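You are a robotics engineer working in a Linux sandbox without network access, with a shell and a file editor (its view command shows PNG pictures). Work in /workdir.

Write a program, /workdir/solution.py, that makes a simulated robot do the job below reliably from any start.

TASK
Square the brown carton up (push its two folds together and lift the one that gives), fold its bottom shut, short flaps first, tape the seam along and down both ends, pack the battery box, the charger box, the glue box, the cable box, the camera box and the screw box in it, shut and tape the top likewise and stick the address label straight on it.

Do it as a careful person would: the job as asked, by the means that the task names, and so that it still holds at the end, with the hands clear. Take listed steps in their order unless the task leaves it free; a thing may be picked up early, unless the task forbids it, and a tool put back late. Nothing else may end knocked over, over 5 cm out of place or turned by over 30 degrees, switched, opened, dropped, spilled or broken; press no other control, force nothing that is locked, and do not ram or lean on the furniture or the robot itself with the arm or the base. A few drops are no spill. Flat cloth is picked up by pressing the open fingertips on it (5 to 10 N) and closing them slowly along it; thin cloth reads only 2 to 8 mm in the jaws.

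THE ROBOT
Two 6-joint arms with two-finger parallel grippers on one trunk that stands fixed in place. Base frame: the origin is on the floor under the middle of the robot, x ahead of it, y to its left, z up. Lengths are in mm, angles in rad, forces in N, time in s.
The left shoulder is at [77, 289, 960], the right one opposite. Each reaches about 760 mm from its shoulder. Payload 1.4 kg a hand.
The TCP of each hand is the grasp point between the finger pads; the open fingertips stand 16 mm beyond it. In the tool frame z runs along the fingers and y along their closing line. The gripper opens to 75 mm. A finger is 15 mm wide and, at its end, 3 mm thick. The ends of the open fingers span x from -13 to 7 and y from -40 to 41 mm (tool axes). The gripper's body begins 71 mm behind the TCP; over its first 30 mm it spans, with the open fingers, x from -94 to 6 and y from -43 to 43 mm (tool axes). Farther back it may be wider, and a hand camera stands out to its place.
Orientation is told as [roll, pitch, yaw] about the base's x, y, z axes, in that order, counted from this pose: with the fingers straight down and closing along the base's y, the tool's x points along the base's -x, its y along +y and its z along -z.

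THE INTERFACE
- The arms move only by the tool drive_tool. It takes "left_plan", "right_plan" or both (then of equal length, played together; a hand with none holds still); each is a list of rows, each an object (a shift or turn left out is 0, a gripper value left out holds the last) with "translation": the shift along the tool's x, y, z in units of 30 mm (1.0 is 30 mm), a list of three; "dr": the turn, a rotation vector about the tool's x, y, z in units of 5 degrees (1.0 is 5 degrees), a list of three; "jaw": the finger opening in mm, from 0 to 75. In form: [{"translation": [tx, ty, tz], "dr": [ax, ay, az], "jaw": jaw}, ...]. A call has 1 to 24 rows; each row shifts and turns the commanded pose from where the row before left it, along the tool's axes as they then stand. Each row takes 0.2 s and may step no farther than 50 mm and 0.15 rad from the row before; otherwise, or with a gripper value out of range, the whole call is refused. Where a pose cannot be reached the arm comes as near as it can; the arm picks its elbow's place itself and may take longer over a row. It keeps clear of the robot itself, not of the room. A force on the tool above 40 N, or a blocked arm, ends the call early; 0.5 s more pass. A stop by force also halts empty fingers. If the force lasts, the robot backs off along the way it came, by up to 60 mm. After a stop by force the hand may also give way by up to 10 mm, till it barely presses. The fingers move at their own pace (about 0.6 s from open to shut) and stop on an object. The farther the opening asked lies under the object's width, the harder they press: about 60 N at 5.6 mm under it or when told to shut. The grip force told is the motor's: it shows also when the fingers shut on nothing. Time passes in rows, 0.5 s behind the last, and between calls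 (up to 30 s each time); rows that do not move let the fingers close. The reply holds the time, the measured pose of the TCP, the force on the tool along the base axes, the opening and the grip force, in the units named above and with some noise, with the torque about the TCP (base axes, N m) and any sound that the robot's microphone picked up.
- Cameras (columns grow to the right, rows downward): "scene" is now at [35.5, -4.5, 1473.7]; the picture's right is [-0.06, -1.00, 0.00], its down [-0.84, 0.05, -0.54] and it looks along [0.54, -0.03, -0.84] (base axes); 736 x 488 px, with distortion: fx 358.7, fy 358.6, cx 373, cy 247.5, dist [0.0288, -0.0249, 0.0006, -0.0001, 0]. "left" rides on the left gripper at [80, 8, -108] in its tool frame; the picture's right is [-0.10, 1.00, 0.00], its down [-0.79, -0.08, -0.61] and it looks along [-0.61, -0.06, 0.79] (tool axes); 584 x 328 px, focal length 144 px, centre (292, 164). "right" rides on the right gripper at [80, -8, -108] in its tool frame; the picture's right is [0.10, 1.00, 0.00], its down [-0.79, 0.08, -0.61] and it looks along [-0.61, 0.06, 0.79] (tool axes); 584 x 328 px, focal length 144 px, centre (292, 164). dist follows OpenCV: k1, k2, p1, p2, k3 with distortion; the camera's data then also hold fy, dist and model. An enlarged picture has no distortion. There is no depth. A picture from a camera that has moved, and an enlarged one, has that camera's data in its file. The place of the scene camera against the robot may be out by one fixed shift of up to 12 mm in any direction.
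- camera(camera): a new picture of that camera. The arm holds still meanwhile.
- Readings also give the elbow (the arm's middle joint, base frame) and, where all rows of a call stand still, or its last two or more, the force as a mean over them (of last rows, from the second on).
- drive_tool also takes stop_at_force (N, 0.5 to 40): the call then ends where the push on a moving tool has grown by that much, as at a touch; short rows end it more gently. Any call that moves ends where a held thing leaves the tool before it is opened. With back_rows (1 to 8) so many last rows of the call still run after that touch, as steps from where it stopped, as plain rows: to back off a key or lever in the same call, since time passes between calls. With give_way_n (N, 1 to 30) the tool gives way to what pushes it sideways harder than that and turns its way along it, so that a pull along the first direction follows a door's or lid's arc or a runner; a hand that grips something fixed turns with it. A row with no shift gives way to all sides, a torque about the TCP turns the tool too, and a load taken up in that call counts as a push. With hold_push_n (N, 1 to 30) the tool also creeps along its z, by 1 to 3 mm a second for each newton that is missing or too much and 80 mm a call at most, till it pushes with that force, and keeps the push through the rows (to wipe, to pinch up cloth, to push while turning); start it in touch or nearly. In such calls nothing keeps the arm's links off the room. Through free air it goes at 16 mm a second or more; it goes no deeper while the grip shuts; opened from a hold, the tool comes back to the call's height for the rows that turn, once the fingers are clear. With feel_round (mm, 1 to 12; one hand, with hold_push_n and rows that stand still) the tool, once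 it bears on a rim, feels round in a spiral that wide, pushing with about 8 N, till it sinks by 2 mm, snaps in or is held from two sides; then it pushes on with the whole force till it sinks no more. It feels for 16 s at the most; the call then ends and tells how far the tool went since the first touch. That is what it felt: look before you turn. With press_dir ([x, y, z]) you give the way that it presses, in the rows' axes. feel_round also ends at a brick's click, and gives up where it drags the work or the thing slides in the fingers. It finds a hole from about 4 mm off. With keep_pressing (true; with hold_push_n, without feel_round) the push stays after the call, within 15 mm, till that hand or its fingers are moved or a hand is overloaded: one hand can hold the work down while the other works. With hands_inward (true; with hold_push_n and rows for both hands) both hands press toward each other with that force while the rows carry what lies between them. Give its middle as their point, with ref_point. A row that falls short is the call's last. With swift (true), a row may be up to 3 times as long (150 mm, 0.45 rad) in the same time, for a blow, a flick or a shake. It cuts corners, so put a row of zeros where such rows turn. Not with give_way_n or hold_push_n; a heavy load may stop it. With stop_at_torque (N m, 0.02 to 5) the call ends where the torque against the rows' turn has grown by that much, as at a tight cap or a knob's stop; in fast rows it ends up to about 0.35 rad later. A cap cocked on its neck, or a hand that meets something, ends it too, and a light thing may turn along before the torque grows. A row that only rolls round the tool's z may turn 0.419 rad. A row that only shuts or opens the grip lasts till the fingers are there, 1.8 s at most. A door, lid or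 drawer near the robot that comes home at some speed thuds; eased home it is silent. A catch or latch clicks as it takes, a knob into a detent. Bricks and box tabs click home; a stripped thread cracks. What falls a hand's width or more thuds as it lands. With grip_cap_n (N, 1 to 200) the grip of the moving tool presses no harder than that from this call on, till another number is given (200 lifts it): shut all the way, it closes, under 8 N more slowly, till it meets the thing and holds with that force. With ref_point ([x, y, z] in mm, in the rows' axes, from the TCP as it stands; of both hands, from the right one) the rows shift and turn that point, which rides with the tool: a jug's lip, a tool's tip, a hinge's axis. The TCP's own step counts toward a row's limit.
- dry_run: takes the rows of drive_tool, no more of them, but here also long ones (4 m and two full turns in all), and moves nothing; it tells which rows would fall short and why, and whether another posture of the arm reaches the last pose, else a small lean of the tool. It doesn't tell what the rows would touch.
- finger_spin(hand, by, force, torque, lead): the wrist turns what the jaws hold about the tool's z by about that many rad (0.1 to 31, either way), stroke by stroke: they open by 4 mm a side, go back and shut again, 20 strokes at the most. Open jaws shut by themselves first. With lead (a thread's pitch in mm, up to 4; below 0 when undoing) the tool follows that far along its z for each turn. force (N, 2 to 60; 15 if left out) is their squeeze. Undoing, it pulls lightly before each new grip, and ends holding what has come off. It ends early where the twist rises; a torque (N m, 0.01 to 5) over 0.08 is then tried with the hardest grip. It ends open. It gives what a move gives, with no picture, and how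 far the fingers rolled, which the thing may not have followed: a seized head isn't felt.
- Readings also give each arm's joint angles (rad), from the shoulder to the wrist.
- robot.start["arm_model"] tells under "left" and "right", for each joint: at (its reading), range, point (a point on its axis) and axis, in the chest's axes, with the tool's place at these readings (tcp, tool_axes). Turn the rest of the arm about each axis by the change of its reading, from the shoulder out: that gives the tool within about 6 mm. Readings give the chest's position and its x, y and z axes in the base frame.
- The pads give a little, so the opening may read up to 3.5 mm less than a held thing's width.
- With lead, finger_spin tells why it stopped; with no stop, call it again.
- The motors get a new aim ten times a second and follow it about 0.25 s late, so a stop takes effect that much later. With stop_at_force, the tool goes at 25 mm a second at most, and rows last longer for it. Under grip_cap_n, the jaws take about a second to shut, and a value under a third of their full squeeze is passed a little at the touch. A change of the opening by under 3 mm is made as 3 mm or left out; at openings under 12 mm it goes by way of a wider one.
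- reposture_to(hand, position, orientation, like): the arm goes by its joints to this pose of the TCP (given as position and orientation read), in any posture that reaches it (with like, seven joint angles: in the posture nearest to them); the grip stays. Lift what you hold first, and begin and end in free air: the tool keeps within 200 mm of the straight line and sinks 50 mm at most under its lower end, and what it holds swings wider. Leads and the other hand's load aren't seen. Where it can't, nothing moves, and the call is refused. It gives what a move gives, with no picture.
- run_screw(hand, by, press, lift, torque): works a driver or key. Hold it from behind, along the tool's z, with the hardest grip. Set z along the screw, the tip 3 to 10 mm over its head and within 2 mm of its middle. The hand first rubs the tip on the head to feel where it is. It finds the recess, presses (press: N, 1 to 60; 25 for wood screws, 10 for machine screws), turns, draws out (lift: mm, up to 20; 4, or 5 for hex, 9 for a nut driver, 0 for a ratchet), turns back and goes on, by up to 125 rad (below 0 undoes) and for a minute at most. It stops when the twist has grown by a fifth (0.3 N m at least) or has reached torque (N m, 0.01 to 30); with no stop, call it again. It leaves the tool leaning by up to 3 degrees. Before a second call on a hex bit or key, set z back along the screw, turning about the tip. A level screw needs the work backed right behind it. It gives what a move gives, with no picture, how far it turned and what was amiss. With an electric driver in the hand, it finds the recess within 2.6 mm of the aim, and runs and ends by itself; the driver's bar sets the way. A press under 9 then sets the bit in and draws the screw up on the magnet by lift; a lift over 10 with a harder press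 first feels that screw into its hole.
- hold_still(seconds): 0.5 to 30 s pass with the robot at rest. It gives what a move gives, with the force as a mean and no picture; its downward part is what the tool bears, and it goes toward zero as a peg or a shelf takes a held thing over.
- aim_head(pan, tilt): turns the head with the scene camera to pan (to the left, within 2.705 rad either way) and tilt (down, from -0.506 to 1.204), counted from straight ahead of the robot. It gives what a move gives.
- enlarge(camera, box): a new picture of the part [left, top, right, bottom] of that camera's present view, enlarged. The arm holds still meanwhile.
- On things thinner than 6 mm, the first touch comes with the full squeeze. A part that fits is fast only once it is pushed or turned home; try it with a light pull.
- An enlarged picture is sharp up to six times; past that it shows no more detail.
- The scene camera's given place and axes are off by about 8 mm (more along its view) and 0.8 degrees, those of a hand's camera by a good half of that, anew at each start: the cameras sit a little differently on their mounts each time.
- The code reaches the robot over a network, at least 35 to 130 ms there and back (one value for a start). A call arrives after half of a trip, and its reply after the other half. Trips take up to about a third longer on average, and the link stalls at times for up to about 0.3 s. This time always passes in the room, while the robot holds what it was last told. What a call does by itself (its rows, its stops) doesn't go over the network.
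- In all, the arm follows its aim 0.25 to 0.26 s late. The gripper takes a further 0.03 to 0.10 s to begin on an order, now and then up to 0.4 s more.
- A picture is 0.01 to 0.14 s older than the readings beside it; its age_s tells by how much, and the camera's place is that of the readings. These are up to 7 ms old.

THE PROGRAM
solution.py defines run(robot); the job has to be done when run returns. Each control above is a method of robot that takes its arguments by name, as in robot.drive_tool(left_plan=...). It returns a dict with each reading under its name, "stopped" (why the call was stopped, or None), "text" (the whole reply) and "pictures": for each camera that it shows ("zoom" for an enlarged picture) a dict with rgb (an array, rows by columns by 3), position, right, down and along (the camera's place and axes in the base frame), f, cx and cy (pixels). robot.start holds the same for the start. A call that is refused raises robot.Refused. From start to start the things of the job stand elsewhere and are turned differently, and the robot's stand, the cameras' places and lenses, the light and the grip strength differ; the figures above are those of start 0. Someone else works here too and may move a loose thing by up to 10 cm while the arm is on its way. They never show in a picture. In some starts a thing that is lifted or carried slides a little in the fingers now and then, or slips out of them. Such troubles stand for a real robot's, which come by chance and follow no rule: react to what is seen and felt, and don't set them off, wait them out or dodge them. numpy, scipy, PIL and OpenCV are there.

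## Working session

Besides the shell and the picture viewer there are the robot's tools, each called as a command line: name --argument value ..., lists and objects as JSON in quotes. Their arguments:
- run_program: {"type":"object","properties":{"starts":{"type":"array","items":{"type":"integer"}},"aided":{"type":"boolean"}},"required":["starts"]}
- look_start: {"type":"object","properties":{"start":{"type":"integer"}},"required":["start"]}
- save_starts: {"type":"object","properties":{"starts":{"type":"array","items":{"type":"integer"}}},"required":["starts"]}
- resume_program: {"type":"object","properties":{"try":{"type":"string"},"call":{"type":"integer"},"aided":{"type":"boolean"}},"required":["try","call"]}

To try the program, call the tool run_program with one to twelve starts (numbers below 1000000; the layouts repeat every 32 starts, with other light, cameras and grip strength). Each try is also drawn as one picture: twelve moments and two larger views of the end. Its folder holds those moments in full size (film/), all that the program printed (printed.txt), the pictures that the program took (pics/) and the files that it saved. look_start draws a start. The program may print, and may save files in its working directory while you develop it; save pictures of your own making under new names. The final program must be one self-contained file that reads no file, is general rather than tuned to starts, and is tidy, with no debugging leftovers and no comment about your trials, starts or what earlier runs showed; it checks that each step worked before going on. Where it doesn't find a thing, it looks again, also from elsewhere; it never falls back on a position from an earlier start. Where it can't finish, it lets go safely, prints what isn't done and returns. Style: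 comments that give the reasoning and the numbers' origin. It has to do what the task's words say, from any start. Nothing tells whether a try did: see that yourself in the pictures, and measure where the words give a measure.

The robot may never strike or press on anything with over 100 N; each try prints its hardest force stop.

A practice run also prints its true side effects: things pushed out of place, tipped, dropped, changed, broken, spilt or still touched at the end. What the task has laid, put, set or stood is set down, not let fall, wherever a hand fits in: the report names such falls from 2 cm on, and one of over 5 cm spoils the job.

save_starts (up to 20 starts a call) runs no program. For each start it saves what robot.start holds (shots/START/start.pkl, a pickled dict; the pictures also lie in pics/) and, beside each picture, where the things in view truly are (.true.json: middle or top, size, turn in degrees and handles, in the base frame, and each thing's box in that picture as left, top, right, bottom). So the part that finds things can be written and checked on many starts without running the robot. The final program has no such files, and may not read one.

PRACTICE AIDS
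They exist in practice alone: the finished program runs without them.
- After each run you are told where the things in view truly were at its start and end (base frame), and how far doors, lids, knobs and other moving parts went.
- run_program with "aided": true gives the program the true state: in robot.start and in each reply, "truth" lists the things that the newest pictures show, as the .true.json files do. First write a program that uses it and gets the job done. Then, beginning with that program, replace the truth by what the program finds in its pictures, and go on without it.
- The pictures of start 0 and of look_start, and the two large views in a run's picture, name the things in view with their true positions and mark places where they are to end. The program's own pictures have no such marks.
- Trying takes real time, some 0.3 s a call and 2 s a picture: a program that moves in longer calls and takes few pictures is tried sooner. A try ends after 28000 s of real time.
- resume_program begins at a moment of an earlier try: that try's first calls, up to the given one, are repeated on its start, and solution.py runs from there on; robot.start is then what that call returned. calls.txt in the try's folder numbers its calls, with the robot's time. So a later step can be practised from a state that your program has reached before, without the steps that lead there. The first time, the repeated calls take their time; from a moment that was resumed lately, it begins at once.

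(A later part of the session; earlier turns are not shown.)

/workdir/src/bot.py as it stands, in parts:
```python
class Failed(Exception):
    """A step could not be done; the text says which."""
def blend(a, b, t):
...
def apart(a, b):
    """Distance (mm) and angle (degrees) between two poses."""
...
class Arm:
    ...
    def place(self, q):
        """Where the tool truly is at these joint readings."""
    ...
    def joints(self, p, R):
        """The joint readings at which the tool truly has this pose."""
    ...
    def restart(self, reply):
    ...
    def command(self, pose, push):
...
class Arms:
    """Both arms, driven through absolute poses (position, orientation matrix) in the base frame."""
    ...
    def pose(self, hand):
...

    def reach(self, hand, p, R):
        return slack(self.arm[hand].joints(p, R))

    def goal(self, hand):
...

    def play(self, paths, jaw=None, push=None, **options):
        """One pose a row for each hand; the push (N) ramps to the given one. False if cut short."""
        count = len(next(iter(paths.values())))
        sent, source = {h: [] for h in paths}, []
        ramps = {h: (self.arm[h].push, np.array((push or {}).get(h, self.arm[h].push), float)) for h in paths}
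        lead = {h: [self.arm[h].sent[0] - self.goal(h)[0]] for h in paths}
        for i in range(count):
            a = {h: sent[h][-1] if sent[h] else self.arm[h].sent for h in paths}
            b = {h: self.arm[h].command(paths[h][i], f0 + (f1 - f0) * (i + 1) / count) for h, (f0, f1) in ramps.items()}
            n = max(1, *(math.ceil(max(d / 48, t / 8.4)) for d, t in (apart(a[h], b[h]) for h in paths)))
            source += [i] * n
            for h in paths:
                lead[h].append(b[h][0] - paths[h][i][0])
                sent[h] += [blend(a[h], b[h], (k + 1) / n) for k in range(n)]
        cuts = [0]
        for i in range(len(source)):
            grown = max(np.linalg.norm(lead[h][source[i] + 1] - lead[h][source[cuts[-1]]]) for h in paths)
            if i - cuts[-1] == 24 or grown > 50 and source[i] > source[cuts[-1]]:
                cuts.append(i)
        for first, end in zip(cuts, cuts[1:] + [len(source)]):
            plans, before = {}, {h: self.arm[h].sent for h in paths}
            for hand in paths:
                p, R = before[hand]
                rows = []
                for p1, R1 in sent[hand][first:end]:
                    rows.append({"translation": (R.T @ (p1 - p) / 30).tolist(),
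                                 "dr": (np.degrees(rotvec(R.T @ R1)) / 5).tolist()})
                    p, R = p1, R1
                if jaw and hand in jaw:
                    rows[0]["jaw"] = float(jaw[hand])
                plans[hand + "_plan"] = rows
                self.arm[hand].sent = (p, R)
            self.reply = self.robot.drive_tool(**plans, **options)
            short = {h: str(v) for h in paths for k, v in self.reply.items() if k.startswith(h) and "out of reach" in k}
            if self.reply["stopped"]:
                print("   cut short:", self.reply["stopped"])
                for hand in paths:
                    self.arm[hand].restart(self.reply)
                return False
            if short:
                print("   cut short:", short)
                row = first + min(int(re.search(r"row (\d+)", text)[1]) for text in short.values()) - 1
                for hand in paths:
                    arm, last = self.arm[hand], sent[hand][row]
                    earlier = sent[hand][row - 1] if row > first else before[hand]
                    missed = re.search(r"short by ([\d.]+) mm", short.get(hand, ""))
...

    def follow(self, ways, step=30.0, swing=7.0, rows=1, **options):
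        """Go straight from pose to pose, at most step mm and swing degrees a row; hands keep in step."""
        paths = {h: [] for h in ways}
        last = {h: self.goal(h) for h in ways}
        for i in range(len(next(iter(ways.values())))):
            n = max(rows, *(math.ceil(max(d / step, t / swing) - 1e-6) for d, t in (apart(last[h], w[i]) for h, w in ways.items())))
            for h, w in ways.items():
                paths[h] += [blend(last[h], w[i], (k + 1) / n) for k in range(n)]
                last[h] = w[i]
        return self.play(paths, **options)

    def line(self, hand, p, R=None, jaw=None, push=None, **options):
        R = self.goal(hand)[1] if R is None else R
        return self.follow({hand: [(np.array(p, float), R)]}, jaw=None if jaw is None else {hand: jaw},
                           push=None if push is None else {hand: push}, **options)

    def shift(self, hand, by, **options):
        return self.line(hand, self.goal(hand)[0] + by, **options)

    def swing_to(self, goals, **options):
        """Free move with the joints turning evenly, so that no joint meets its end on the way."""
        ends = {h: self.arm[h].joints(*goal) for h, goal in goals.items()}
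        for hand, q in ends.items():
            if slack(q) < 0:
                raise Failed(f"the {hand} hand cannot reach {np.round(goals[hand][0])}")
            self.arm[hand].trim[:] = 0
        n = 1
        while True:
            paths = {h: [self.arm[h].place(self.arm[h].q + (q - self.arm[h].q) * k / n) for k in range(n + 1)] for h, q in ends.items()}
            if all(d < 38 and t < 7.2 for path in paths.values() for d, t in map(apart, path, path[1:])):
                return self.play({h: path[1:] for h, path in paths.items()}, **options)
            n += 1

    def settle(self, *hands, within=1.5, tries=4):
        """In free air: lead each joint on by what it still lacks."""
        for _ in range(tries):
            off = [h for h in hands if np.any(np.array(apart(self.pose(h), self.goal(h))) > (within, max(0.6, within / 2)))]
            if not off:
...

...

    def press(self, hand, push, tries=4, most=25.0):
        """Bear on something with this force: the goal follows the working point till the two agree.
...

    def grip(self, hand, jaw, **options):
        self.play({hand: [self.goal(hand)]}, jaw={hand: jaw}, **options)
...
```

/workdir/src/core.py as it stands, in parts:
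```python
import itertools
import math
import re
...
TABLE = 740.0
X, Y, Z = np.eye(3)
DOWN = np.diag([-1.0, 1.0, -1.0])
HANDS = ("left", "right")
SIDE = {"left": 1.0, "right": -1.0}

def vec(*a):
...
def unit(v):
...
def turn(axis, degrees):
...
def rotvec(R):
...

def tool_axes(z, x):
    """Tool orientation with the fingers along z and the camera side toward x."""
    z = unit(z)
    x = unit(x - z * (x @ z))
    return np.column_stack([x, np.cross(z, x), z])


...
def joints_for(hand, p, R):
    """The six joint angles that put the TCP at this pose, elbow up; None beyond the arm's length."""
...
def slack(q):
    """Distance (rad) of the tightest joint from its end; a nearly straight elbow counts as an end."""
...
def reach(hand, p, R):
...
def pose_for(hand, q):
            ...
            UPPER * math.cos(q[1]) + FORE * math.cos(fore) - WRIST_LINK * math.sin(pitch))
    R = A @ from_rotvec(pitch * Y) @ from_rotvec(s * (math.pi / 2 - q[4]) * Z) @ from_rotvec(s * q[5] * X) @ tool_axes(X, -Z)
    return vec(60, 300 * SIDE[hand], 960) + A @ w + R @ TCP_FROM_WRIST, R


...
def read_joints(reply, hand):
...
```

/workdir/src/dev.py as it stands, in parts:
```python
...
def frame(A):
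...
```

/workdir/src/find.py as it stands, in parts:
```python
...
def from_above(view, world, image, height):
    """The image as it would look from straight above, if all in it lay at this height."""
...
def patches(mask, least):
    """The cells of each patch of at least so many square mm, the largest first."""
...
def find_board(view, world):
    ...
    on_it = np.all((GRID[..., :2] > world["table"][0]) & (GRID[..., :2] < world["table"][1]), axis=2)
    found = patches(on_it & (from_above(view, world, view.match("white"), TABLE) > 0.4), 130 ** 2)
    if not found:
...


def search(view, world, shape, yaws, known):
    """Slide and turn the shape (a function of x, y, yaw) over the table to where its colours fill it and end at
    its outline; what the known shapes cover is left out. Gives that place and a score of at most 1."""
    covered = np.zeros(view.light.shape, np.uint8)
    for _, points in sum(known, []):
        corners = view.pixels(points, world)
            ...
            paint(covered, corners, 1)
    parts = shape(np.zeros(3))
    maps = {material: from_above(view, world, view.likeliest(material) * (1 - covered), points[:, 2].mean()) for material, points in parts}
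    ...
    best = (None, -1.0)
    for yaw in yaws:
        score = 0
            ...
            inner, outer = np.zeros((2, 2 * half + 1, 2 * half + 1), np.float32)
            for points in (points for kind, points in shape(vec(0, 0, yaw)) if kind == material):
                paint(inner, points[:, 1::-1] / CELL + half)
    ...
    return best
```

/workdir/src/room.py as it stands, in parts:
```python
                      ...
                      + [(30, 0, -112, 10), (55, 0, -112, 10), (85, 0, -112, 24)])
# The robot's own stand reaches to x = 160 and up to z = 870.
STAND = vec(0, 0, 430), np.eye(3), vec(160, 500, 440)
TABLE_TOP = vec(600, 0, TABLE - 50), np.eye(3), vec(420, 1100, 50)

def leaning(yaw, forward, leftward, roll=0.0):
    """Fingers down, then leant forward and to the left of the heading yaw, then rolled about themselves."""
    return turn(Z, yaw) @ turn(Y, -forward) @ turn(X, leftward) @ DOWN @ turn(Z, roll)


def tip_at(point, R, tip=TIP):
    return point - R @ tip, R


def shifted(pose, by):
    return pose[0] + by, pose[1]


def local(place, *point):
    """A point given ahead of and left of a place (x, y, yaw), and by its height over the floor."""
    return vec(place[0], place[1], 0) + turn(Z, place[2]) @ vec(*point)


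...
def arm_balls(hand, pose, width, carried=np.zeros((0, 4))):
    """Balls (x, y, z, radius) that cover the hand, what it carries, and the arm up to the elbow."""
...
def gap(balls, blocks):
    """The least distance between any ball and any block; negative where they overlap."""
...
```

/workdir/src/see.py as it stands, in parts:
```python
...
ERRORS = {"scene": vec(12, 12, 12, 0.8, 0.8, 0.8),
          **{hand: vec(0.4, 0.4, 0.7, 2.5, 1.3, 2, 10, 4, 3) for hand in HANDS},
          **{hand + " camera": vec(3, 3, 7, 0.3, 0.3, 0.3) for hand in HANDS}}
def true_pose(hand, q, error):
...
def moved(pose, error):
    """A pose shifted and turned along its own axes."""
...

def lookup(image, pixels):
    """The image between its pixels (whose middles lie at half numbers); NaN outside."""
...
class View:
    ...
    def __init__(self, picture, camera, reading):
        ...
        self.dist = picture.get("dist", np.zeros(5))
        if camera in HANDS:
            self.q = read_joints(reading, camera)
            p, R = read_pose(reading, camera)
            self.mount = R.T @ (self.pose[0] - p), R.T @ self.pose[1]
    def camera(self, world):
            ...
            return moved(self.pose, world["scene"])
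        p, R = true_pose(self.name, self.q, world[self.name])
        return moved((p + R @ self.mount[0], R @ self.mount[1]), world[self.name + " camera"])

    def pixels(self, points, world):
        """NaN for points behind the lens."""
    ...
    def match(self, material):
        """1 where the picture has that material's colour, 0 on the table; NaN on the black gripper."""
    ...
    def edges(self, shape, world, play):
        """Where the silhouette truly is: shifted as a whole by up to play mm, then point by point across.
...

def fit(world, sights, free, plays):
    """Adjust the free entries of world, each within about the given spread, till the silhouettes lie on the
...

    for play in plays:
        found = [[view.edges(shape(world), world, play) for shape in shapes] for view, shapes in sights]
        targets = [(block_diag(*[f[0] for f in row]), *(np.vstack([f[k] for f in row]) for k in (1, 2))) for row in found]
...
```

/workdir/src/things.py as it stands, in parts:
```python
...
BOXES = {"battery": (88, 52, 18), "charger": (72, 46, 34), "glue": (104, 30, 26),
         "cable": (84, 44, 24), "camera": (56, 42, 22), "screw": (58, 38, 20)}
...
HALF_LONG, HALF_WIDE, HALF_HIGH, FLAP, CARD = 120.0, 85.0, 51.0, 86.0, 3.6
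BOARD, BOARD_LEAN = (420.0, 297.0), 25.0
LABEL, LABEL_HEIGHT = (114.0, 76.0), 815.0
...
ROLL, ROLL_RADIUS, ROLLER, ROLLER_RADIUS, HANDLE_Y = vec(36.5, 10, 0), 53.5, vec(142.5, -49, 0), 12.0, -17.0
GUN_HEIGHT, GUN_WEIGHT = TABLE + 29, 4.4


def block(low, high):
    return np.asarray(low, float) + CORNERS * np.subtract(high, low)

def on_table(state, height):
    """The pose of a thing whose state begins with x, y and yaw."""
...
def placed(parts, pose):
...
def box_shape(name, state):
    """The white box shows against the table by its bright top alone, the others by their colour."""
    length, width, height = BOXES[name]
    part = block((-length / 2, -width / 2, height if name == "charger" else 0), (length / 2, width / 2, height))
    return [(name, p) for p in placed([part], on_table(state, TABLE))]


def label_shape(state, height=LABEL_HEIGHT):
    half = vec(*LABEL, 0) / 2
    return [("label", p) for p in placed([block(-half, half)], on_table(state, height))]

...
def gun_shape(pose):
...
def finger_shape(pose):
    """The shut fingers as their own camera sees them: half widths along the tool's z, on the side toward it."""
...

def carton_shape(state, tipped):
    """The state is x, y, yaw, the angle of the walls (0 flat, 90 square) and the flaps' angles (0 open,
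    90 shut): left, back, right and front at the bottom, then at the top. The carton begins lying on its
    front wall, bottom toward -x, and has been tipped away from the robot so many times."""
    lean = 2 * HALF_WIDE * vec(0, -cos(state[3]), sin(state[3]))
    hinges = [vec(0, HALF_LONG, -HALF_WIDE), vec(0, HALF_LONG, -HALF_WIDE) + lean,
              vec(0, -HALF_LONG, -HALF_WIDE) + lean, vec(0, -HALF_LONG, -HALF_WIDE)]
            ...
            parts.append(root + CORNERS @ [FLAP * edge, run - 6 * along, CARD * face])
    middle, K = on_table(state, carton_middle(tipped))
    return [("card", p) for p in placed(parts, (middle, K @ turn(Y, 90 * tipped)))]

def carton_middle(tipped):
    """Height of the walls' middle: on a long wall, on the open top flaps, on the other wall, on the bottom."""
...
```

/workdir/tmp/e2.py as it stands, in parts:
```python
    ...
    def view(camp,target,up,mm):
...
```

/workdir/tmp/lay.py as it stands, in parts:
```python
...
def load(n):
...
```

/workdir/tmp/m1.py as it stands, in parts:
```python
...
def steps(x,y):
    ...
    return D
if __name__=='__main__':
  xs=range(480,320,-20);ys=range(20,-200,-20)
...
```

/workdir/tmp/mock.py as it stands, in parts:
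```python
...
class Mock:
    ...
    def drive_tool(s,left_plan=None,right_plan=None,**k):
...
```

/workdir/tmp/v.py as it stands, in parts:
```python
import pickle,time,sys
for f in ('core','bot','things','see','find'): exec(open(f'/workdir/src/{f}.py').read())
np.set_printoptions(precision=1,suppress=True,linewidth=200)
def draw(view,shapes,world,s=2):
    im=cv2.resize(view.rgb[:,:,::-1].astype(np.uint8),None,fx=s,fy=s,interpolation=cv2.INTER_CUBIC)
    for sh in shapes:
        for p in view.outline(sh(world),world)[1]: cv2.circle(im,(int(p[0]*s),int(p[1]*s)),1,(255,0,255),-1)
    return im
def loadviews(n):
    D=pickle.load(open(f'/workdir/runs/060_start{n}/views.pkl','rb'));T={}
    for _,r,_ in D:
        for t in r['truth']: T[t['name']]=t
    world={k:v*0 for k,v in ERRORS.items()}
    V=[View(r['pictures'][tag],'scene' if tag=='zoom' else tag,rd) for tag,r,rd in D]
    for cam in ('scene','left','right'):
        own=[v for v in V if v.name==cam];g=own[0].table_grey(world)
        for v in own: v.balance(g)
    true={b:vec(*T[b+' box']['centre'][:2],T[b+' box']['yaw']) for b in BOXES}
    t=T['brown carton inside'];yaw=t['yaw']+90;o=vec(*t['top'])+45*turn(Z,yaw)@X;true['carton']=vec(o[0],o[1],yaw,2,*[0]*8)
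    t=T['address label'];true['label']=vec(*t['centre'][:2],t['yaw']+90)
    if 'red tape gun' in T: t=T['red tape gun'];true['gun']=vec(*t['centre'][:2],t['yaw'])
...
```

```bash
cd /workdir && python3 - <<'E'
s=open('/workdir/src/find.py').read()
s=s.replace('''    found = patches(on_it & (from_above(view, world, view.match("white"), TABLE) > 0.4), 130 ** 2)''','''    white = on_it & (from_above(view, world, view.match("white"), TABLE) > 0.4)
    found = patches(cv2.morphologyEx(white.astype(np.uint8), cv2.MORPH_CLOSE, np.ones((4, 4))), 130 ** 2)''')
open('/workdir/src/find.py','w').write(s)
m=open('/workdir/tmp/m1.py').read()
open('/workdir/tmp/p1.py','w').write(m[m.index('FLIP='):m.index("if __name__")]+'''
import pickle
def run(robot):
    A=Arms(robot);A.swing_to({h:(vec(250,SIDE[h]*520,1000),turn(Z,SIDE[h]*50)@DOWN) for h in HANDS},jaw={h:0 for h in HANDS});out=[]
    for y in (0,-60,-120):
        for k,v in steps(420,y).items():
            if k in('short','pack'): continue
            for i,(h,(p,R)) in enumerate(v):
                if gap(arm_balls(h,(p-110*X,R),0),[STAND])>25: continue
                for d in (60,40,20,0,-20):
                    if reach(h,p+d*X,R)>.02: break
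                else: continue
                qs=[A.arm[h].q,joints_for(h,p+d*X+50*Z,R)]
                if slack(qs[1])<0: qs[1]=joints_for(h,p+d*X,R)
                way=[pose_for(h,qs[0]+(qs[1]-qs[0])*t) for t in np.linspace(.1,1,10)]+[(p+d*X,R)]+[(p-e*X,R) for e in range(-d+20,130,20)]
                rows=[];a=A.arm[h].sent
                for b in way: rows.append(dict(translation=(a[1].T@(b[0]-a[0])/30).tolist(),dr=(np.degrees(rotvec(a[1].T@b[1]))/5).tolist()));a=b
                out.append((k,i,y,h,way,robot.dry_run(**{h+'_plan':rows})['text']))
    pickle.dump(out,open('probe.pkl','wb'));print(len(out))
''')
E
./build.sh src/core.py src/bot.py src/things.py src/room.py src/poses.py tmp/p1.py && python3 tmp/mock.py 0
```

```text
60
```

run_program --starts '[25]'

```text
start 25: the program ran to its end; ended at 9 s after 61 calls; force stops 0; side effects: none; picture: runs/061_start25/film.png
truly, at the start (base frame, mm): battery box middle [387.0, 116.0, 749.0], turned -144.0 degrees; brown carton inside top [445.0, -105.0, 828.0], turned -90.0 degrees; charger box middle [601.0, 267.0, 757.0], turned 140.0 degrees; glue box middle [444.0, 211.0, 753.0], turned -178.0 degrees; cable box middle [515.0, 85.0, 752.0], turned -2.0 degrees; camera box middle [432.0, 336.0, 751.0], turned -15.0 degrees; screw box middle [550.0, 158.0, 750.0], turned -67.0 degrees; address label middle [665.0, 150.0, 815.0], turned -90.0 degrees; brown carton left bottom flap middle [400.0, -70.0, 749.0], turned to 0.0 degrees (shut 90.0, open 0.0); brown carton front bottom flap middle [396.0, -105.0, 742.0], turned to 0.0 degrees (shut 90.0, open 0.0); brown carton left wall middle [490.0, -70.0, 749.0], turned to 2.0 degrees (shut 90.0, open 0.0); brown carton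 back bottom flap middle [396.0, -275.0, 752.0], turned to 0.0 degrees (shut 90.0, open 0.0); brown carton back wall middle [490.0, -275.0, 752.0], turned to 178.0 degrees (shut 90.0, open 0.0); brown carton left top flap middle [580.0, -70.0, 749.0], turned to 0.0 degrees (shut 90.0, open 0.0); brown carton front top flap middle [584.0, -105.0, 742.0], turned to 0.0 degrees (shut 90.0, open 0.0); brown carton back top flap middle [584.0, -275.0, 752.0], turned to 0.0 degrees (shut 90.0, open 0.0)
truly, at the end (base frame, mm): battery box middle [387.0, 116.0, 749.0], turned -144.0 degrees; brown carton inside top [445.0, -105.0, 828.0], turned -90.0 degrees; charger box middle [601.0, 267.0, 757.0], turned 140.0 degrees; glue box middle [444.0, 211.0, 753.0], turned -178.0 degrees; cable box middle [515.0, 85.0, 752.0], turned -2.0 degrees; camera box middle [432.0, 336.0, 751.0], turned -15.0 degrees; screw box middle [550.0, 158.0, 750.0], turned -67.0 degrees; address label middle [665.0, 150.0, 815.0], turned -90.0 degrees; red tape gun middle [499.0, -573.0, 769.0], turned 5.0 degrees; brown carton back bottom flap middle [396.0, -275.0, 752.0], turned to 0.0 degrees (shut 90.0, open 0.0); brown carton back wall middle [490.0, -275.0, 752.0], turned to 178.0 degrees (shut 90.0, open 0.0)
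truly, parts that move: brown carton left bottom flap turns from 90 (shut) to 0 (open) degrees: 0 at the start, 0 to 0 on the way, 0 at the end; brown carton front bottom flap turns from 90 (shut) to 0 (open) degrees: 0 at the start, 0 to 0 on the way, 0 at the end; brown carton left wall turns from 90 (shut) to 0 (open) degrees: 2 at the start, 2 to 2 on the way, 2 at the end; brown carton back bottom flap turns from 90 (shut) to 0 (open) degrees: 0 at the start, 0 to 0 on the way, 0 at the end; brown carton back wall turns from 90 (shut) to 0 (open) degrees: 178 at the start, 178 to 178 on the way, 178 at the end; brown carton left top flap turns from 90 (shut) to 0 (open) degrees: 0 at the start, 0 to 0 on the way, 0 at the end; brown carton front top flap turns from 90 (shut) to 0 (open) degrees: 0 at the start, 0 to 0 on the way, 0 at the end; brown carton back top flap turns from 90 (shut) to 0 (open) degrees: 0 at the start, 0 to 0 on the way, 0 at the end
60
```

```bash
cd /workdir && cat > tmp/p2.py <<'E'
import pickle
for f in ('core','bot','things','room'): exec(open(f'/workdir/src/{f}.py').read())
np.set_printoptions(precision=0,suppress=True,linewidth=200)
for k,i,y,h,way,t in pickle.load(open('runs/061_start25/probe.pkl','rb')):
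    m=re.search(r"row (\d+): ([^;]*); short by ([\d.]+) mm",t)
    if not m: print(k,i,y,h[0],'free',round(gap(arm_balls(h,way[-1],0),[STAND])),end=' | ');continue
    r=int(m[1])-1;p=way[r][0]+unit(way[r-1][0]-way[r][0])*float(m[3]);B=arm_balls(h,(p,way[r][1]),0)
    d=[gap(b[None],[STAND]) for b in B];j=int(np.argmin(d))
    if 'body' not in m[2]: print(k,i,y,h[0],'joint',round(d[j]),end=' | ');continue
    print('\n',k,i,y,h[0],'row',r,'Sx',round(300+p[0]-way[-1][0][0]),'gap',round(d[j]),'ball',j,B[j],end=' | ')
E
python3 tmp/p2.py
```

```text
 square 0 0 l row 13 Sx 433 gap -13 ball 54 [171.  15. 897.  42.] | 
 square 1 0 l row 15 Sx 402 gap -13 ball 54 [169.  15. 897.  42.] | 
 square 2 0 l row 14 Sx 406 gap -12 ball 20 [160. -21. 869.  12.] | 
 square 3 0 r row 19 Sx 319 gap -3 ball 48 [ 181. -372.  823.   24.] | square 4 0 r free -1 | flip 0 0 l joint 43 | flip 1 0 l joint 35 | flip 6 0 r joint 44 | flip 7 0 r joint 35 | turn 4 0 l free 8 | turn 5 0 l free 8 | 
 turn 6 0 l row 19 Sx 321 gap -15 ball 48 [100.  82. 879.  24.] | turn 7 0 l joint -15 | 
 turn 8 0 r row 19 Sx 310 gap -2 ball 48 [ 182. -209.  862.   24.] | 
 turn 9 0 r row 19 Sx 310 gap -2 ball 48 [ 182. -251.  862.   24.] | turn 12 0 r joint -2 | turn 13 0 r joint 0 | 
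 hold 5 0 l row 19 Sx 309 gap -5 ball 48 [179. 145. 857.  24.] | 
 tape 17 0 r row 15 Sx 391 gap -12 ball 48 [165.  84. 881.  24.] | 
 tape 18 0 r row 15 Sx 387 gap -3 ball 48 [143. 104. 891.  24.] | 
 square 0 -60 l row 13 Sx 433 gap -13 ball 54 [171. -45. 897.  42.] | 
 square 1 -60 l row 15 Sx 402 gap -13 ball 54 [169. -45. 897.  42.] | 
 square 2 -60 l row 14 Sx 406 gap -12 ball 20 [160. -81. 869.  12.] | 
 square 3 -60 r row 19 Sx 312 gap -10 ball 48 [ 174. -432.  823.   24.] | square 4 -60 r free -1 | flip 0 -60 l joint 28 | flip 1 -60 l joint 29 | flip 6 -60 r joint 32 | flip 7 -60 r joint 32 | turn 4 -60 l free 8 | turn 5 -60 l free 8 | 
 turn 6 -60 l row 19 Sx 321 gap -15 ball 48 [100.  22. 879.  24.] | 
 turn 7 -60 l row 17 Sx 350 gap -15 ball 48 [101.  53. 879.  24.] | 
 turn 8 -60 r row 19 Sx 310 gap -2 ball 48 [ 182. -269.  862.   24.] | 
 turn 9 -60 r row 19 Sx 310 gap -2 ball 48 [ 182. -311.  862.   24.] | turn 12 -60 r joint -1 | 
 turn 13 -60 r row 19 Sx 310 gap -2 ball 48 [ 182. -311.  792.   24.] | 
 hold 5 -60 l row 19 Sx 309 gap -5 ball 48 [179.  85. 857.  24.] | 
 tape 17 -60 r row 16 Sx 364 gap -13 ball 48 [138.  24. 881.  24.] | 
 tape 18 -60 r row 16 Sx 376 gap -3 ball 48 [132.  44. 891.  24.] | 
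 square 0 -120 l row 13 Sx 433 gap -13 ball 54 [ 171. -105.  897.   42.] | 
 square 1 -120 l row 15 Sx 402 gap -13 ball 54 [ 169. -105.  897.   42.] | 
 square 2 -120 l row 14 Sx 406 gap -12 ball 20 [ 160. -141.  869.   12.] | square 3 -120 r free -22 | square 4 -120 r free -1 | flip 0 -120 l free -3 | flip 1 -120 l joint 7 | 
 flip 6 -120 r row 19 Sx 304 gap 1 ball 48 [ 185. -371.  799.   24.] | flip 7 -120 r joint 18 | turn 4 -120 l free 8 | turn 5 -120 l free 8 | 
 turn 6 -120 l row 19 Sx 321 gap -15 ball 48 [100. -38. 879.  24.] | 
 turn 7 -120 l row 17 Sx 350 gap -15 ball 48 [101.  -7. 879.  24.] | 
 turn 8 -120 r row 19 Sx 310 gap -2 ball 48 [ 182. -329.  862.   24.] | 
 turn 9 -120 r row 19 Sx 310 gap -2 ball 48 [ 182. -371.  862.   24.] | 
 turn 12 -120 r row 19 Sx 310 gap -2 ball 48 [ 182. -329.  792.   24.] | 
 turn 13 -120 r row 19 Sx 312 gap 0 ball 48 [ 184. -371.  792.   24.] | 
 hold 5 -120 l row 19 Sx 309 gap -5 ball 48 [179.  25. 857.  24.] | 
 tape 17 -120 r row 17 Sx 357 gap -13 ball 48 [131. -36. 881.  24.] | 
 tape 18 -120 r row 16 Sx 365 gap -3 ball 48 [121. -16. 891.  24.] | 
```

```bash
cd /workdir
tail -22 runs/055_start25/printed.txt | cut -c1-170; ls runs/055_start25/pics | tail -3; ls runs/056_start25/pics | tail -8;  python3 tmp/tile.py 2 740 runs/055_start25/pics/$(ls runs/055_start25/pics | grep png | tail -1) runs/055_start25/film.png
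```

```text
-125 875 25 > [   2 -124  878] [   2 -130  876] [ -1   3 921] 
-124 918 25 > [   2 -116  925] [   0 -120  922] [ -3  12 921] 
-116 924 25 > [   0 -111  928] [  -2 -117  927] [ -3  15 922] rip
-116 928 25 > [   2 -105  939] [   0 -109  938] [ -3  15 921] rip
-97 942 22 > [ -7 -81 942] [-10 -82 942] [ -3  15 921] rip
-11 942 20 > [ -3  -3 941] [ -4  -6 941] [ -3  15 921] rip, rip
59 941 0 > [  3  62 940] [  0  58 941] [ -4  15 921] rip, rip, rip, rip
119 940 -50 > [  7 128 938] [  2 122 940] [ -4  15 921] rip
129 938 -55 > [  3 137 937] [  0 132 940] [ -4  15 921] 
133 938 -55 > [  3 141 938] [  0 135 940] [ -4  15 921] 
137 938 -55 > [  1 151 933] [ -2 148 933] [ -4  15 921] 
141 938 -55 > [ -1 158 922] [ -3 155 923] [ -4  15 921] 
158 917 -58 > [ -7 154 914] [ -9 153 916] [ -4  15 921] 
154 878 -58 > [ -2 154 875] [ -6 154 876] [ -4  15 921] rip
162 874 -40 > [ -6 160 866] [-10 157 865] [ -4  15 921] 
168 866 -25 > [  0 174 862] [ -2 171 861] [ -4  15 921] 
168 856 -25 > [  6 180 858] [  4 177 857] [ -4  15 921] 
168 846 -25 > [  8 186 853] [  4 183 852] [ -4  15 921] 
168 836 -20 > [ 10 198 855] [  9 195 853] [ -4  15 921] 
194 870 -25 > [-10 193 869] [-15 189 866] [ -4  15 921] 
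194 980 -25 > [ -2 194 981] [ -7 193 978] [ -4  15 921] snap
 t=379 lF[ 0  0 -1] rF[0 0 0] |inside [404.0, -71.0, 921.0] -49.0|right B 92|front B 90|back B 90|left B 93
284_scene.png
285_zoom.json
285_zoom.png
327_scene.json
327_scene.png
345_scene.json
345_scene.png
347_scene.json
347_scene.png
348_zoom.json
348_zoom.png
```

View /workdir/tmp/t.png

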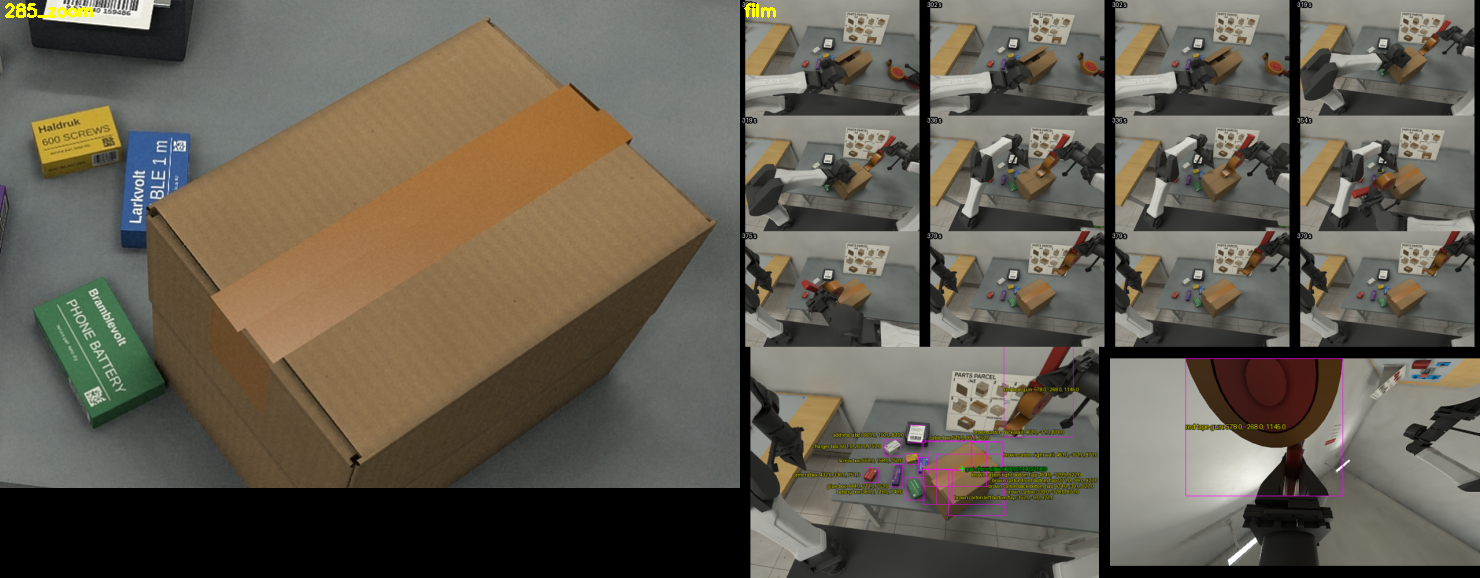

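```bash
cd /workdir && cp -r src tmp/src_ctx7 && python3 - <<'E'
import re
s=open('src/core.py').read()
s=s.replace("import itertools\n","import functools\nimport itertools\n")
s=s.replace('''def tool_axes(z, x):
    """Tool orientation with the fingers along z and the camera side toward x."""
    z = unit(z)
    x = unit(x - z * (x @ z))
    return np.column_stack([x, np.cross(z, x), z])
''','''def leaning(yaw, forward, leftward, roll=0.0):
    """Fingers down, then leant forward and to the left of the heading yaw, then rolled about themselves."""
    return turn(Z, yaw) @ turn(Y, -forward) @ turn(X, leftward) @ DOWN @ turn(Z, roll)


def compose(pose, inner):
    """A pose given in the frame of another."""
    return pose[0] + pose[1] @ inner[0], pose[1] @ inner[1]


def inverse(pose):
    return -pose[1].T @ pose[0], pose[1].T


def shifted(pose, by):
    return pose[0] + by, pose[1]
''').replace("@ tool_axes(X, -Z)","@ LEVEL").replace("DOWN = np.diag([-1.0, 1.0, -1.0])\n","DOWN = np.diag([-1.0, 1.0, -1.0])\nLEVEL = np.column_stack([-Z, Y, X])\n")
open('src/core.py','w').write(s)

s=open('src/room.py').read()
s=re.sub(r'def leaning\(.*?\n\n\n','',s,flags=re.S,count=1)
s=re.sub(r'def shifted\(.*?\n\n\n','',s,flags=re.S,count=1)
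s=s.replace("# The robot's own stand reaches to x = 160 and up to z = 870.\nSTAND = vec(0, 0, 430), np.eye(3), vec(160, 500, 440)","# The robot's own stand, as far as the robot keeps its arms off it.\nSTAND = vec(0, 0, 429), np.eye(3), vec(158, 430, 429)")
open('src/room.py','w').write(s)

s=open('src/things.py').read()
s=s.replace('''def label_shape(state, height=LABEL_HEIGHT):
    half = vec(*LABEL, 0) / 2
    return [("label", p) for p in placed([block(-half, half)], on_table(state, height))]''','''def label_shape(state):
    """The state is x, y, yaw and height."""
    half = vec(*LABEL, 0) / 2
    return [("white", p) for p in placed([block(-half, half)], on_table(state, state[3]))]''')
s=s.replace('''    part = block((-length / 2, -width / 2, height if name == "charger" else 0), (length / 2, width / 2, height))
    return [(name, p) for p in placed([part], on_table(state, TABLE))]''','''    material, foot = ("white", height) if name == "charger" else (name, 0)
    part = block((-length / 2, -width / 2, foot), (length / 2, width / 2, height))
    return [(material, p) for p in placed([part], on_table(state, TABLE))]''')
s=s.replace("def carton_shape(state, tipped):","def carton_shape(state):")
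s=s.replace('''90 shut): left, back, right and front at the bottom, then at the top. The carton begins lying on its
    front wall, bottom toward -x, and has been tipped away from the robot so many times."""
''','''90 shut): left, back, right and front at the bottom, then at the top. The carton begins lying on its
    front wall, bottom toward -x; the last entry tells how often it has been tipped away from the robot."""
    tipped = round(state[TIPPED])
''')
s=s.replace("carton_middle(tipped))","MIDDLE[tipped])")
a=s.index("def carton_middle")
s=s[:a]+'''@functools.lru_cache(64)
def shape_of(name, *state):
    if name in BOXES:
        return box_shape(name, state)
    if name == "gun":
        return gun_shape(on_table(state, GUN_HEIGHT))
    return {"carton": carton_shape, "label": label_shape, "board": board_shape}[name](state)
'''
s=s.replace("BOARD, BOARD_LEAN =","""# Height of the walls' middle when it rests on a long wall, the open top flaps, the other wall, the bottom.
MIDDLE = TABLE + vec(HALF_WIDE + CARD, HALF_HIGH + FLAP - 1, HALF_WIDE + CARD, HALF_HIGH + 1.5)
WALLS, TIPPED = 3, 12
BOARD, BOARD_LEAN =""")
s=s.replace("GUN_HEIGHT, GUN_WEIGHT = TABLE + 29, 4.4\n","""GUN_HEIGHT, GUN_WEIGHT = TABLE + 29, 4.4
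# Tool poses in the gun's frame. Only with the camera toward the gun's head does the arm reach the whole seam.
CARRY_GRIP = vec(-70, HANDLE_Y, 0), leaning(0, 0, 0)
TAPE_GRIP = vec(-55, HANDLE_Y, 0), leaning(0, 0, 0, 180)
""")
open('src/things.py','w').write(s)

s=open('src/see.py').read()
s=s.replace('''        if camera in HANDS:
            self.q = read_joints(reading, camera)
''','''        self.q = {hand: read_joints(reading, hand) for hand in HANDS}
        if camera in HANDS:
''')
s=s.replace('''        p, R = true_pose(self.name, self.q, world[self.name])
        return moved((p + R @ self.mount[0], R @ self.mount[1]), world[self.name + " camera"])
''','''        return moved(compose(self.tool(self.name, world), self.mount), world[self.name + " camera"])

    def tool(self, hand, world):
        p, R = pose_for(hand, self.q[hand] + np.radians(world[hand][:6]))
        return p + world[hand][6:], R

    def shape(self, name, world):
        if name == "fingers":
            return finger_shape(self.tool(self.name, world))
        if name == "slip":
            return gun_shape(compose(self.tool("right", world), gun_in_hand(world["slip"])))
        return shape_of(name, *world[name])
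''')
s=re.sub(r'def true_pose\(.*?\n\n\n','',s,flags=re.S,count=1)
s=s.replace('''def lookup(''','''def gun_in_hand(slip):
    """The gun's pose in the tool frame, after it has slipped so much from the taping grip."""
    return compose(moved((np.zeros(3), np.eye(3)), slip), inverse(TAPE_GRIP))


def lookup(''')
a=s.index("def fit(world")
s=s[:a]+'''def fit(world, views, names, free, plays):
    """Adjust the free entries of world, each within about the given spreads, till the named shapes' silhouettes
    lie on the pictures' edges; once for each of the narrowing plays. Gives the share of the outline in view that
    was found."""
    spread = np.concatenate([np.pad(free[key], (0, len(world[key]) - len(free[key]))) for key in free])
    expected = np.concatenate([world[key] * (key not in ERRORS) for key in free])
    state = np.concatenate([world[key] for key in free])
    cuts, loose = np.cumsum([len(world[key]) for key in free])[:-1], np.flatnonzero(spread)

    def shapes(view, world):
        return [view.shape(name, world) for name in names if name != "fingers" or view.name in HANDS]

    def misses(state):
        trial = {**world, **dict(zip(free, np.split(state, cuts)))}
        corners = [np.vstack([points for _, points in sum(shapes(view, trial), [])]) for view in views]
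        return np.concatenate([((view.pixels(mix @ own, trial) - at) * normal).sum(1)
                               for view, own, (mix, normal, at) in zip(views, corners, targets)])

'''+s[s.index("    for play in plays:",a):].replace("[[view.edges(shape(world), world, play) for shape in shapes] for view, shapes in sights]","[[view.edges(shape, world, play) for shape in shapes(view, world)] for view in views]")
open('src/see.py','w').write(s)

s=open('src/find.py').read()
s=s.replace('''def search(view, world, shape, yaws, known):
    """Slide and turn the shape (a function of x, y, yaw) over the table to where its colours fill it and end at
    its outline; what the known shapes cover is left out. Gives that place and a score of at most 1."""''','''def search(view, world, name, known):
    """Slide and turn a thing's shape over the table to where its colours fill it and end at its outline; what
    the known things cover is left out. Gives that place and a score of at most 1."""
    def shape(yaw):
        return shape_of(name, 0, 0, yaw, *world[name][3:])
''')
s=s.replace("for _, points in sum(known, []):","for _, points in sum((view.shape(other, world) for other in known), []):").replace("parts = shape(np.zeros(3))","parts = shape(0)").replace("for yaw in yaws:",'for yaw in range(-90, 270 if name == "gun" else 90, 5 if name == "carton" else 10):').replace("shape(vec(0, 0, yaw))","shape(yaw)")
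open('src/find.py','w').write(s)

s=open('src/bot.py').read()
a=s.index("    def play(");b=s.index("    def follow(")
s=s[:a]+'''    def play(self, paths, jaw=None, push=None, **options):
        """One pose a row for each hand, while the push (N) ramps to the given one."""
        count = len(next(iter(paths.values())))
        ramps = {h: (self.arm[h].push, np.array((push or {}).get(h, self.arm[h].push), float)) for h in paths}
        commands = [{h: self.arm[h].sent for h in paths}]
        for i in range(count):
            a = commands[-1]
            b = {h: self.arm[h].command(paths[h][i], f0 + (f1 - f0) * (i + 1) / count) for h, (f0, f1) in ramps.items()}
            # A row may be 50 mm and 8.6 degrees at most.
            n = max(1, *(math.ceil(max(d / 48, t / 8.4)) for d, t in (apart(a[h], b[h]) for h in paths)))
            commands += [{h: blend(a[h], b[h], (k + 1) / n) for h in paths} for k in range(n)]
        for first in range(0, len(commands) - 1, 24):
            self.send(commands[first:first + 25], jaw or {}, options)

    def send(self, commands, jaw, options):
        """One call, from the first of these commands through the others."""
        plans = {}
        for hand in commands[0]:
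            steps = [compose(inverse(a[hand]), b[hand]) for a, b in zip(commands, commands[1:])]
            plans[hand + "_plan"] = [{"translation": (p / 30).tolist(), "dr": (np.degrees(rotvec(R)) / 5).tolist()} for p, R in steps]
            if hand in jaw:
                plans[hand + "_plan"][0]["jaw"] = float(jaw[hand])
            self.arm[hand].sent = commands[-1][hand]
        self.reply = self.robot.drive_tool(**plans, **options)
        short = {h: str(v) for h in commands[0] for k, v in self.reply.items() if k.startswith(h) and "out of reach" in k}
        if not short and not self.reply["stopped"]:
            return
        # After a stop the robot commands the pose it has come to; after a row that fell short, as much of that row as it could.
        for hand in commands[0]:
            self.arm[hand].restart(self.reply)
            if not self.reply["stopped"]:
                row = min(int(re.search(r"row (\\d+)", text)[1]) for text in short.values())
                missed = re.search(r"short by ([\\d.]+) mm", short.get(hand, ""))
                last, earlier = commands[row][hand], commands[row - 1][hand]
                self.arm[hand].sent = blend(last, earlier, min(1, float(missed[1]) / max(apart(earlier, last)[0], 1e-3)) if missed else 0)
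        raise Failed(f"a move was cut short ({self.reply['stopped'] or short})")

'''+s[b:]
s=s.replace("        return self.play(paths, **options)","        self.play(paths, **options)").replace("        return self.follow({hand: [(np.array(p, float), R)]}, jaw=None if jaw is None else {hand: jaw},\n                           push","        self.follow({hand: [pose]}, jaw=None if jaw is None else {hand: jaw},\n                    push")
s=s.replace("    def line(self, hand, p, R=None, jaw=None, push=None, **options):\n        R = self.goal(hand)[1] if R is None else R\n","    def line(self, hand, pose, jaw=None, push=None, **options):\n")
s=s.replace("return self.line(hand, self.goal(hand)[0] + by, **options)","self.line(hand, shifted(self.goal(hand), by), **options)")
s=s.replace("    def reach(self, hand, p, R):\n        return slack(self.arm[hand].joints(p, R))","    def reach(self, hand, pose):\n        return slack(self.arm[hand].joints(*pose))")
a=s.index("    def swing_to(");b=s.index("    def settle(")
s=s[:a]+'''    def arc(self, hand, stops, pace=1.0):
        """The poses, a row apart, as the joints turn evenly from one of these joint readings to the next."""
        path = []
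        for a, b in zip(stops, stops[1:]):
            for n in itertools.count(max(1, int(np.abs(b - a).max() / 0.15))):
                leg = [self.arm[hand].place(a + (b - a) * k / n) for k in range(n + 1)]
                if all(d < 38 * pace and t < 7.2 * pace for d, t in map(apart, leg, leg[1:])):
                    break
            path += leg[1:]
        return path

'''+s[b:]
a=s.index("    def press(");b=s.index("    def grip(")
s=s[:a]+'''    def hold(self, seconds):
        self.reply = self.robot.hold_still(seconds=seconds)

'''+s[b:]
open('src/bot.py','w').write(s)
E
sed -n '/^class Arms/,$p' src/bot.py | sed -n '60,130p'
```

```text
        # After a stop the robot commands the pose it has come to; after a row that fell short, as much of that row as it could.
        for hand in commands[0]:
            self.arm[hand].restart(self.reply)
            if not self.reply["stopped"]:
                row = min(int(re.search(r"row (\d+)", text)[1]) for text in short.values())
                missed = re.search(r"short by ([\d.]+) mm", short.get(hand, ""))
                last, earlier = commands[row][hand], commands[row - 1][hand]
                self.arm[hand].sent = blend(last, earlier, min(1, float(missed[1]) / max(apart(earlier, last)[0], 1e-3)) if missed else 0)
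        raise Failed(f"a move was cut short ({self.reply['stopped'] or short})")

    def follow(self, ways, step=30.0, swing=7.0, rows=1, **options):
        """Go straight from pose to pose, at most step mm and swing degrees a row; hands keep in step."""
        paths = {h: [] for h in ways}
        last = {h: self.goal(h) for h in ways}
        for i in range(len(next(iter(ways.values())))):
            n = max(rows, *(math.ceil(max(d / step, t / swing) - 1e-6) for d, t in (apart(last[h], w[i]) for h, w in ways.items())))
            for h, w in ways.items():
                paths[h] += [blend(last[h], w[i], (k + 1) / n) for k in range(n)]
                last[h] = w[i]
        self.play(paths, **options)

    def line(self, hand, pose, jaw=None, push=None, **options):
        self.follow({hand: [pose]}, jaw=None if jaw is None else {hand: jaw},
                    push=None if push is None else {hand: push}, **options)

    def shift(self, hand, by, **options):
        self.line(hand, shifted(self.goal(hand), by), **options)

    def arc(self, hand, stops, pace=1.0):
        """The poses, a row apart, as the joints turn evenly from one of these joint readings to the next."""
        path = []
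        for a, b in zip(stops, stops[1:]):
            for n in itertools.count(max(1, int(np.abs(b - a).max() / 0.15))):
                leg = [self.arm[hand].place(a + (b - a) * k / n) for k in range(n + 1)]
                if all(d < 38 * pace and t < 7.2 * pace for d, t in map(apart, leg, leg[1:])):
                    break
            path += leg[1:]
        return path

    def settle(self, *hands, within=1.5, tries=4):
        """In free air: lead each joint on by what it still lacks."""
        for _ in range(tries):
            off = [h for h in hands if np.any(np.array(apart(self.pose(h), self.goal(h))) > (within, max(0.6, within / 2)))]
            if not off:
                return
            for hand in off:
                arm = self.arm[hand]
                lack = arm.q - read_joints(self.reply, hand)
                lack[np.abs(lack) < (0.0015, 0.0015, 0.0015, 0.003, 0.003, 0.005)] = 0
                onward = lack * arm.drag > 0.9 * np.abs(lack)
                arm.trim += np.where(onward, lack, 0) * np.array([lack < 0, lack > 0])
                arm.trim = np.clip(arm.trim, -TRIM_LIMIT, TRIM_LIMIT)
                arm.drag = np.where(lack != 0, np.sign(lack), arm.drag)
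            self.play({h: [self.goal(h)] for h in off})

    def spot(self, hand, pose=None):
        """Where the working point (fingertip, roller) is, now or at the given pose."""
        p, R = pose or self.pose(hand)
        return p + R @ self.arm[hand].point

    def hold(self, seconds):
        self.reply = self.robot.hold_still(seconds=seconds)

    def grip(self, hand, jaw, **options):
        self.play({hand: [self.goal(hand)]}, jaw={hand: jaw}, **options)
        return self.width(hand)
```

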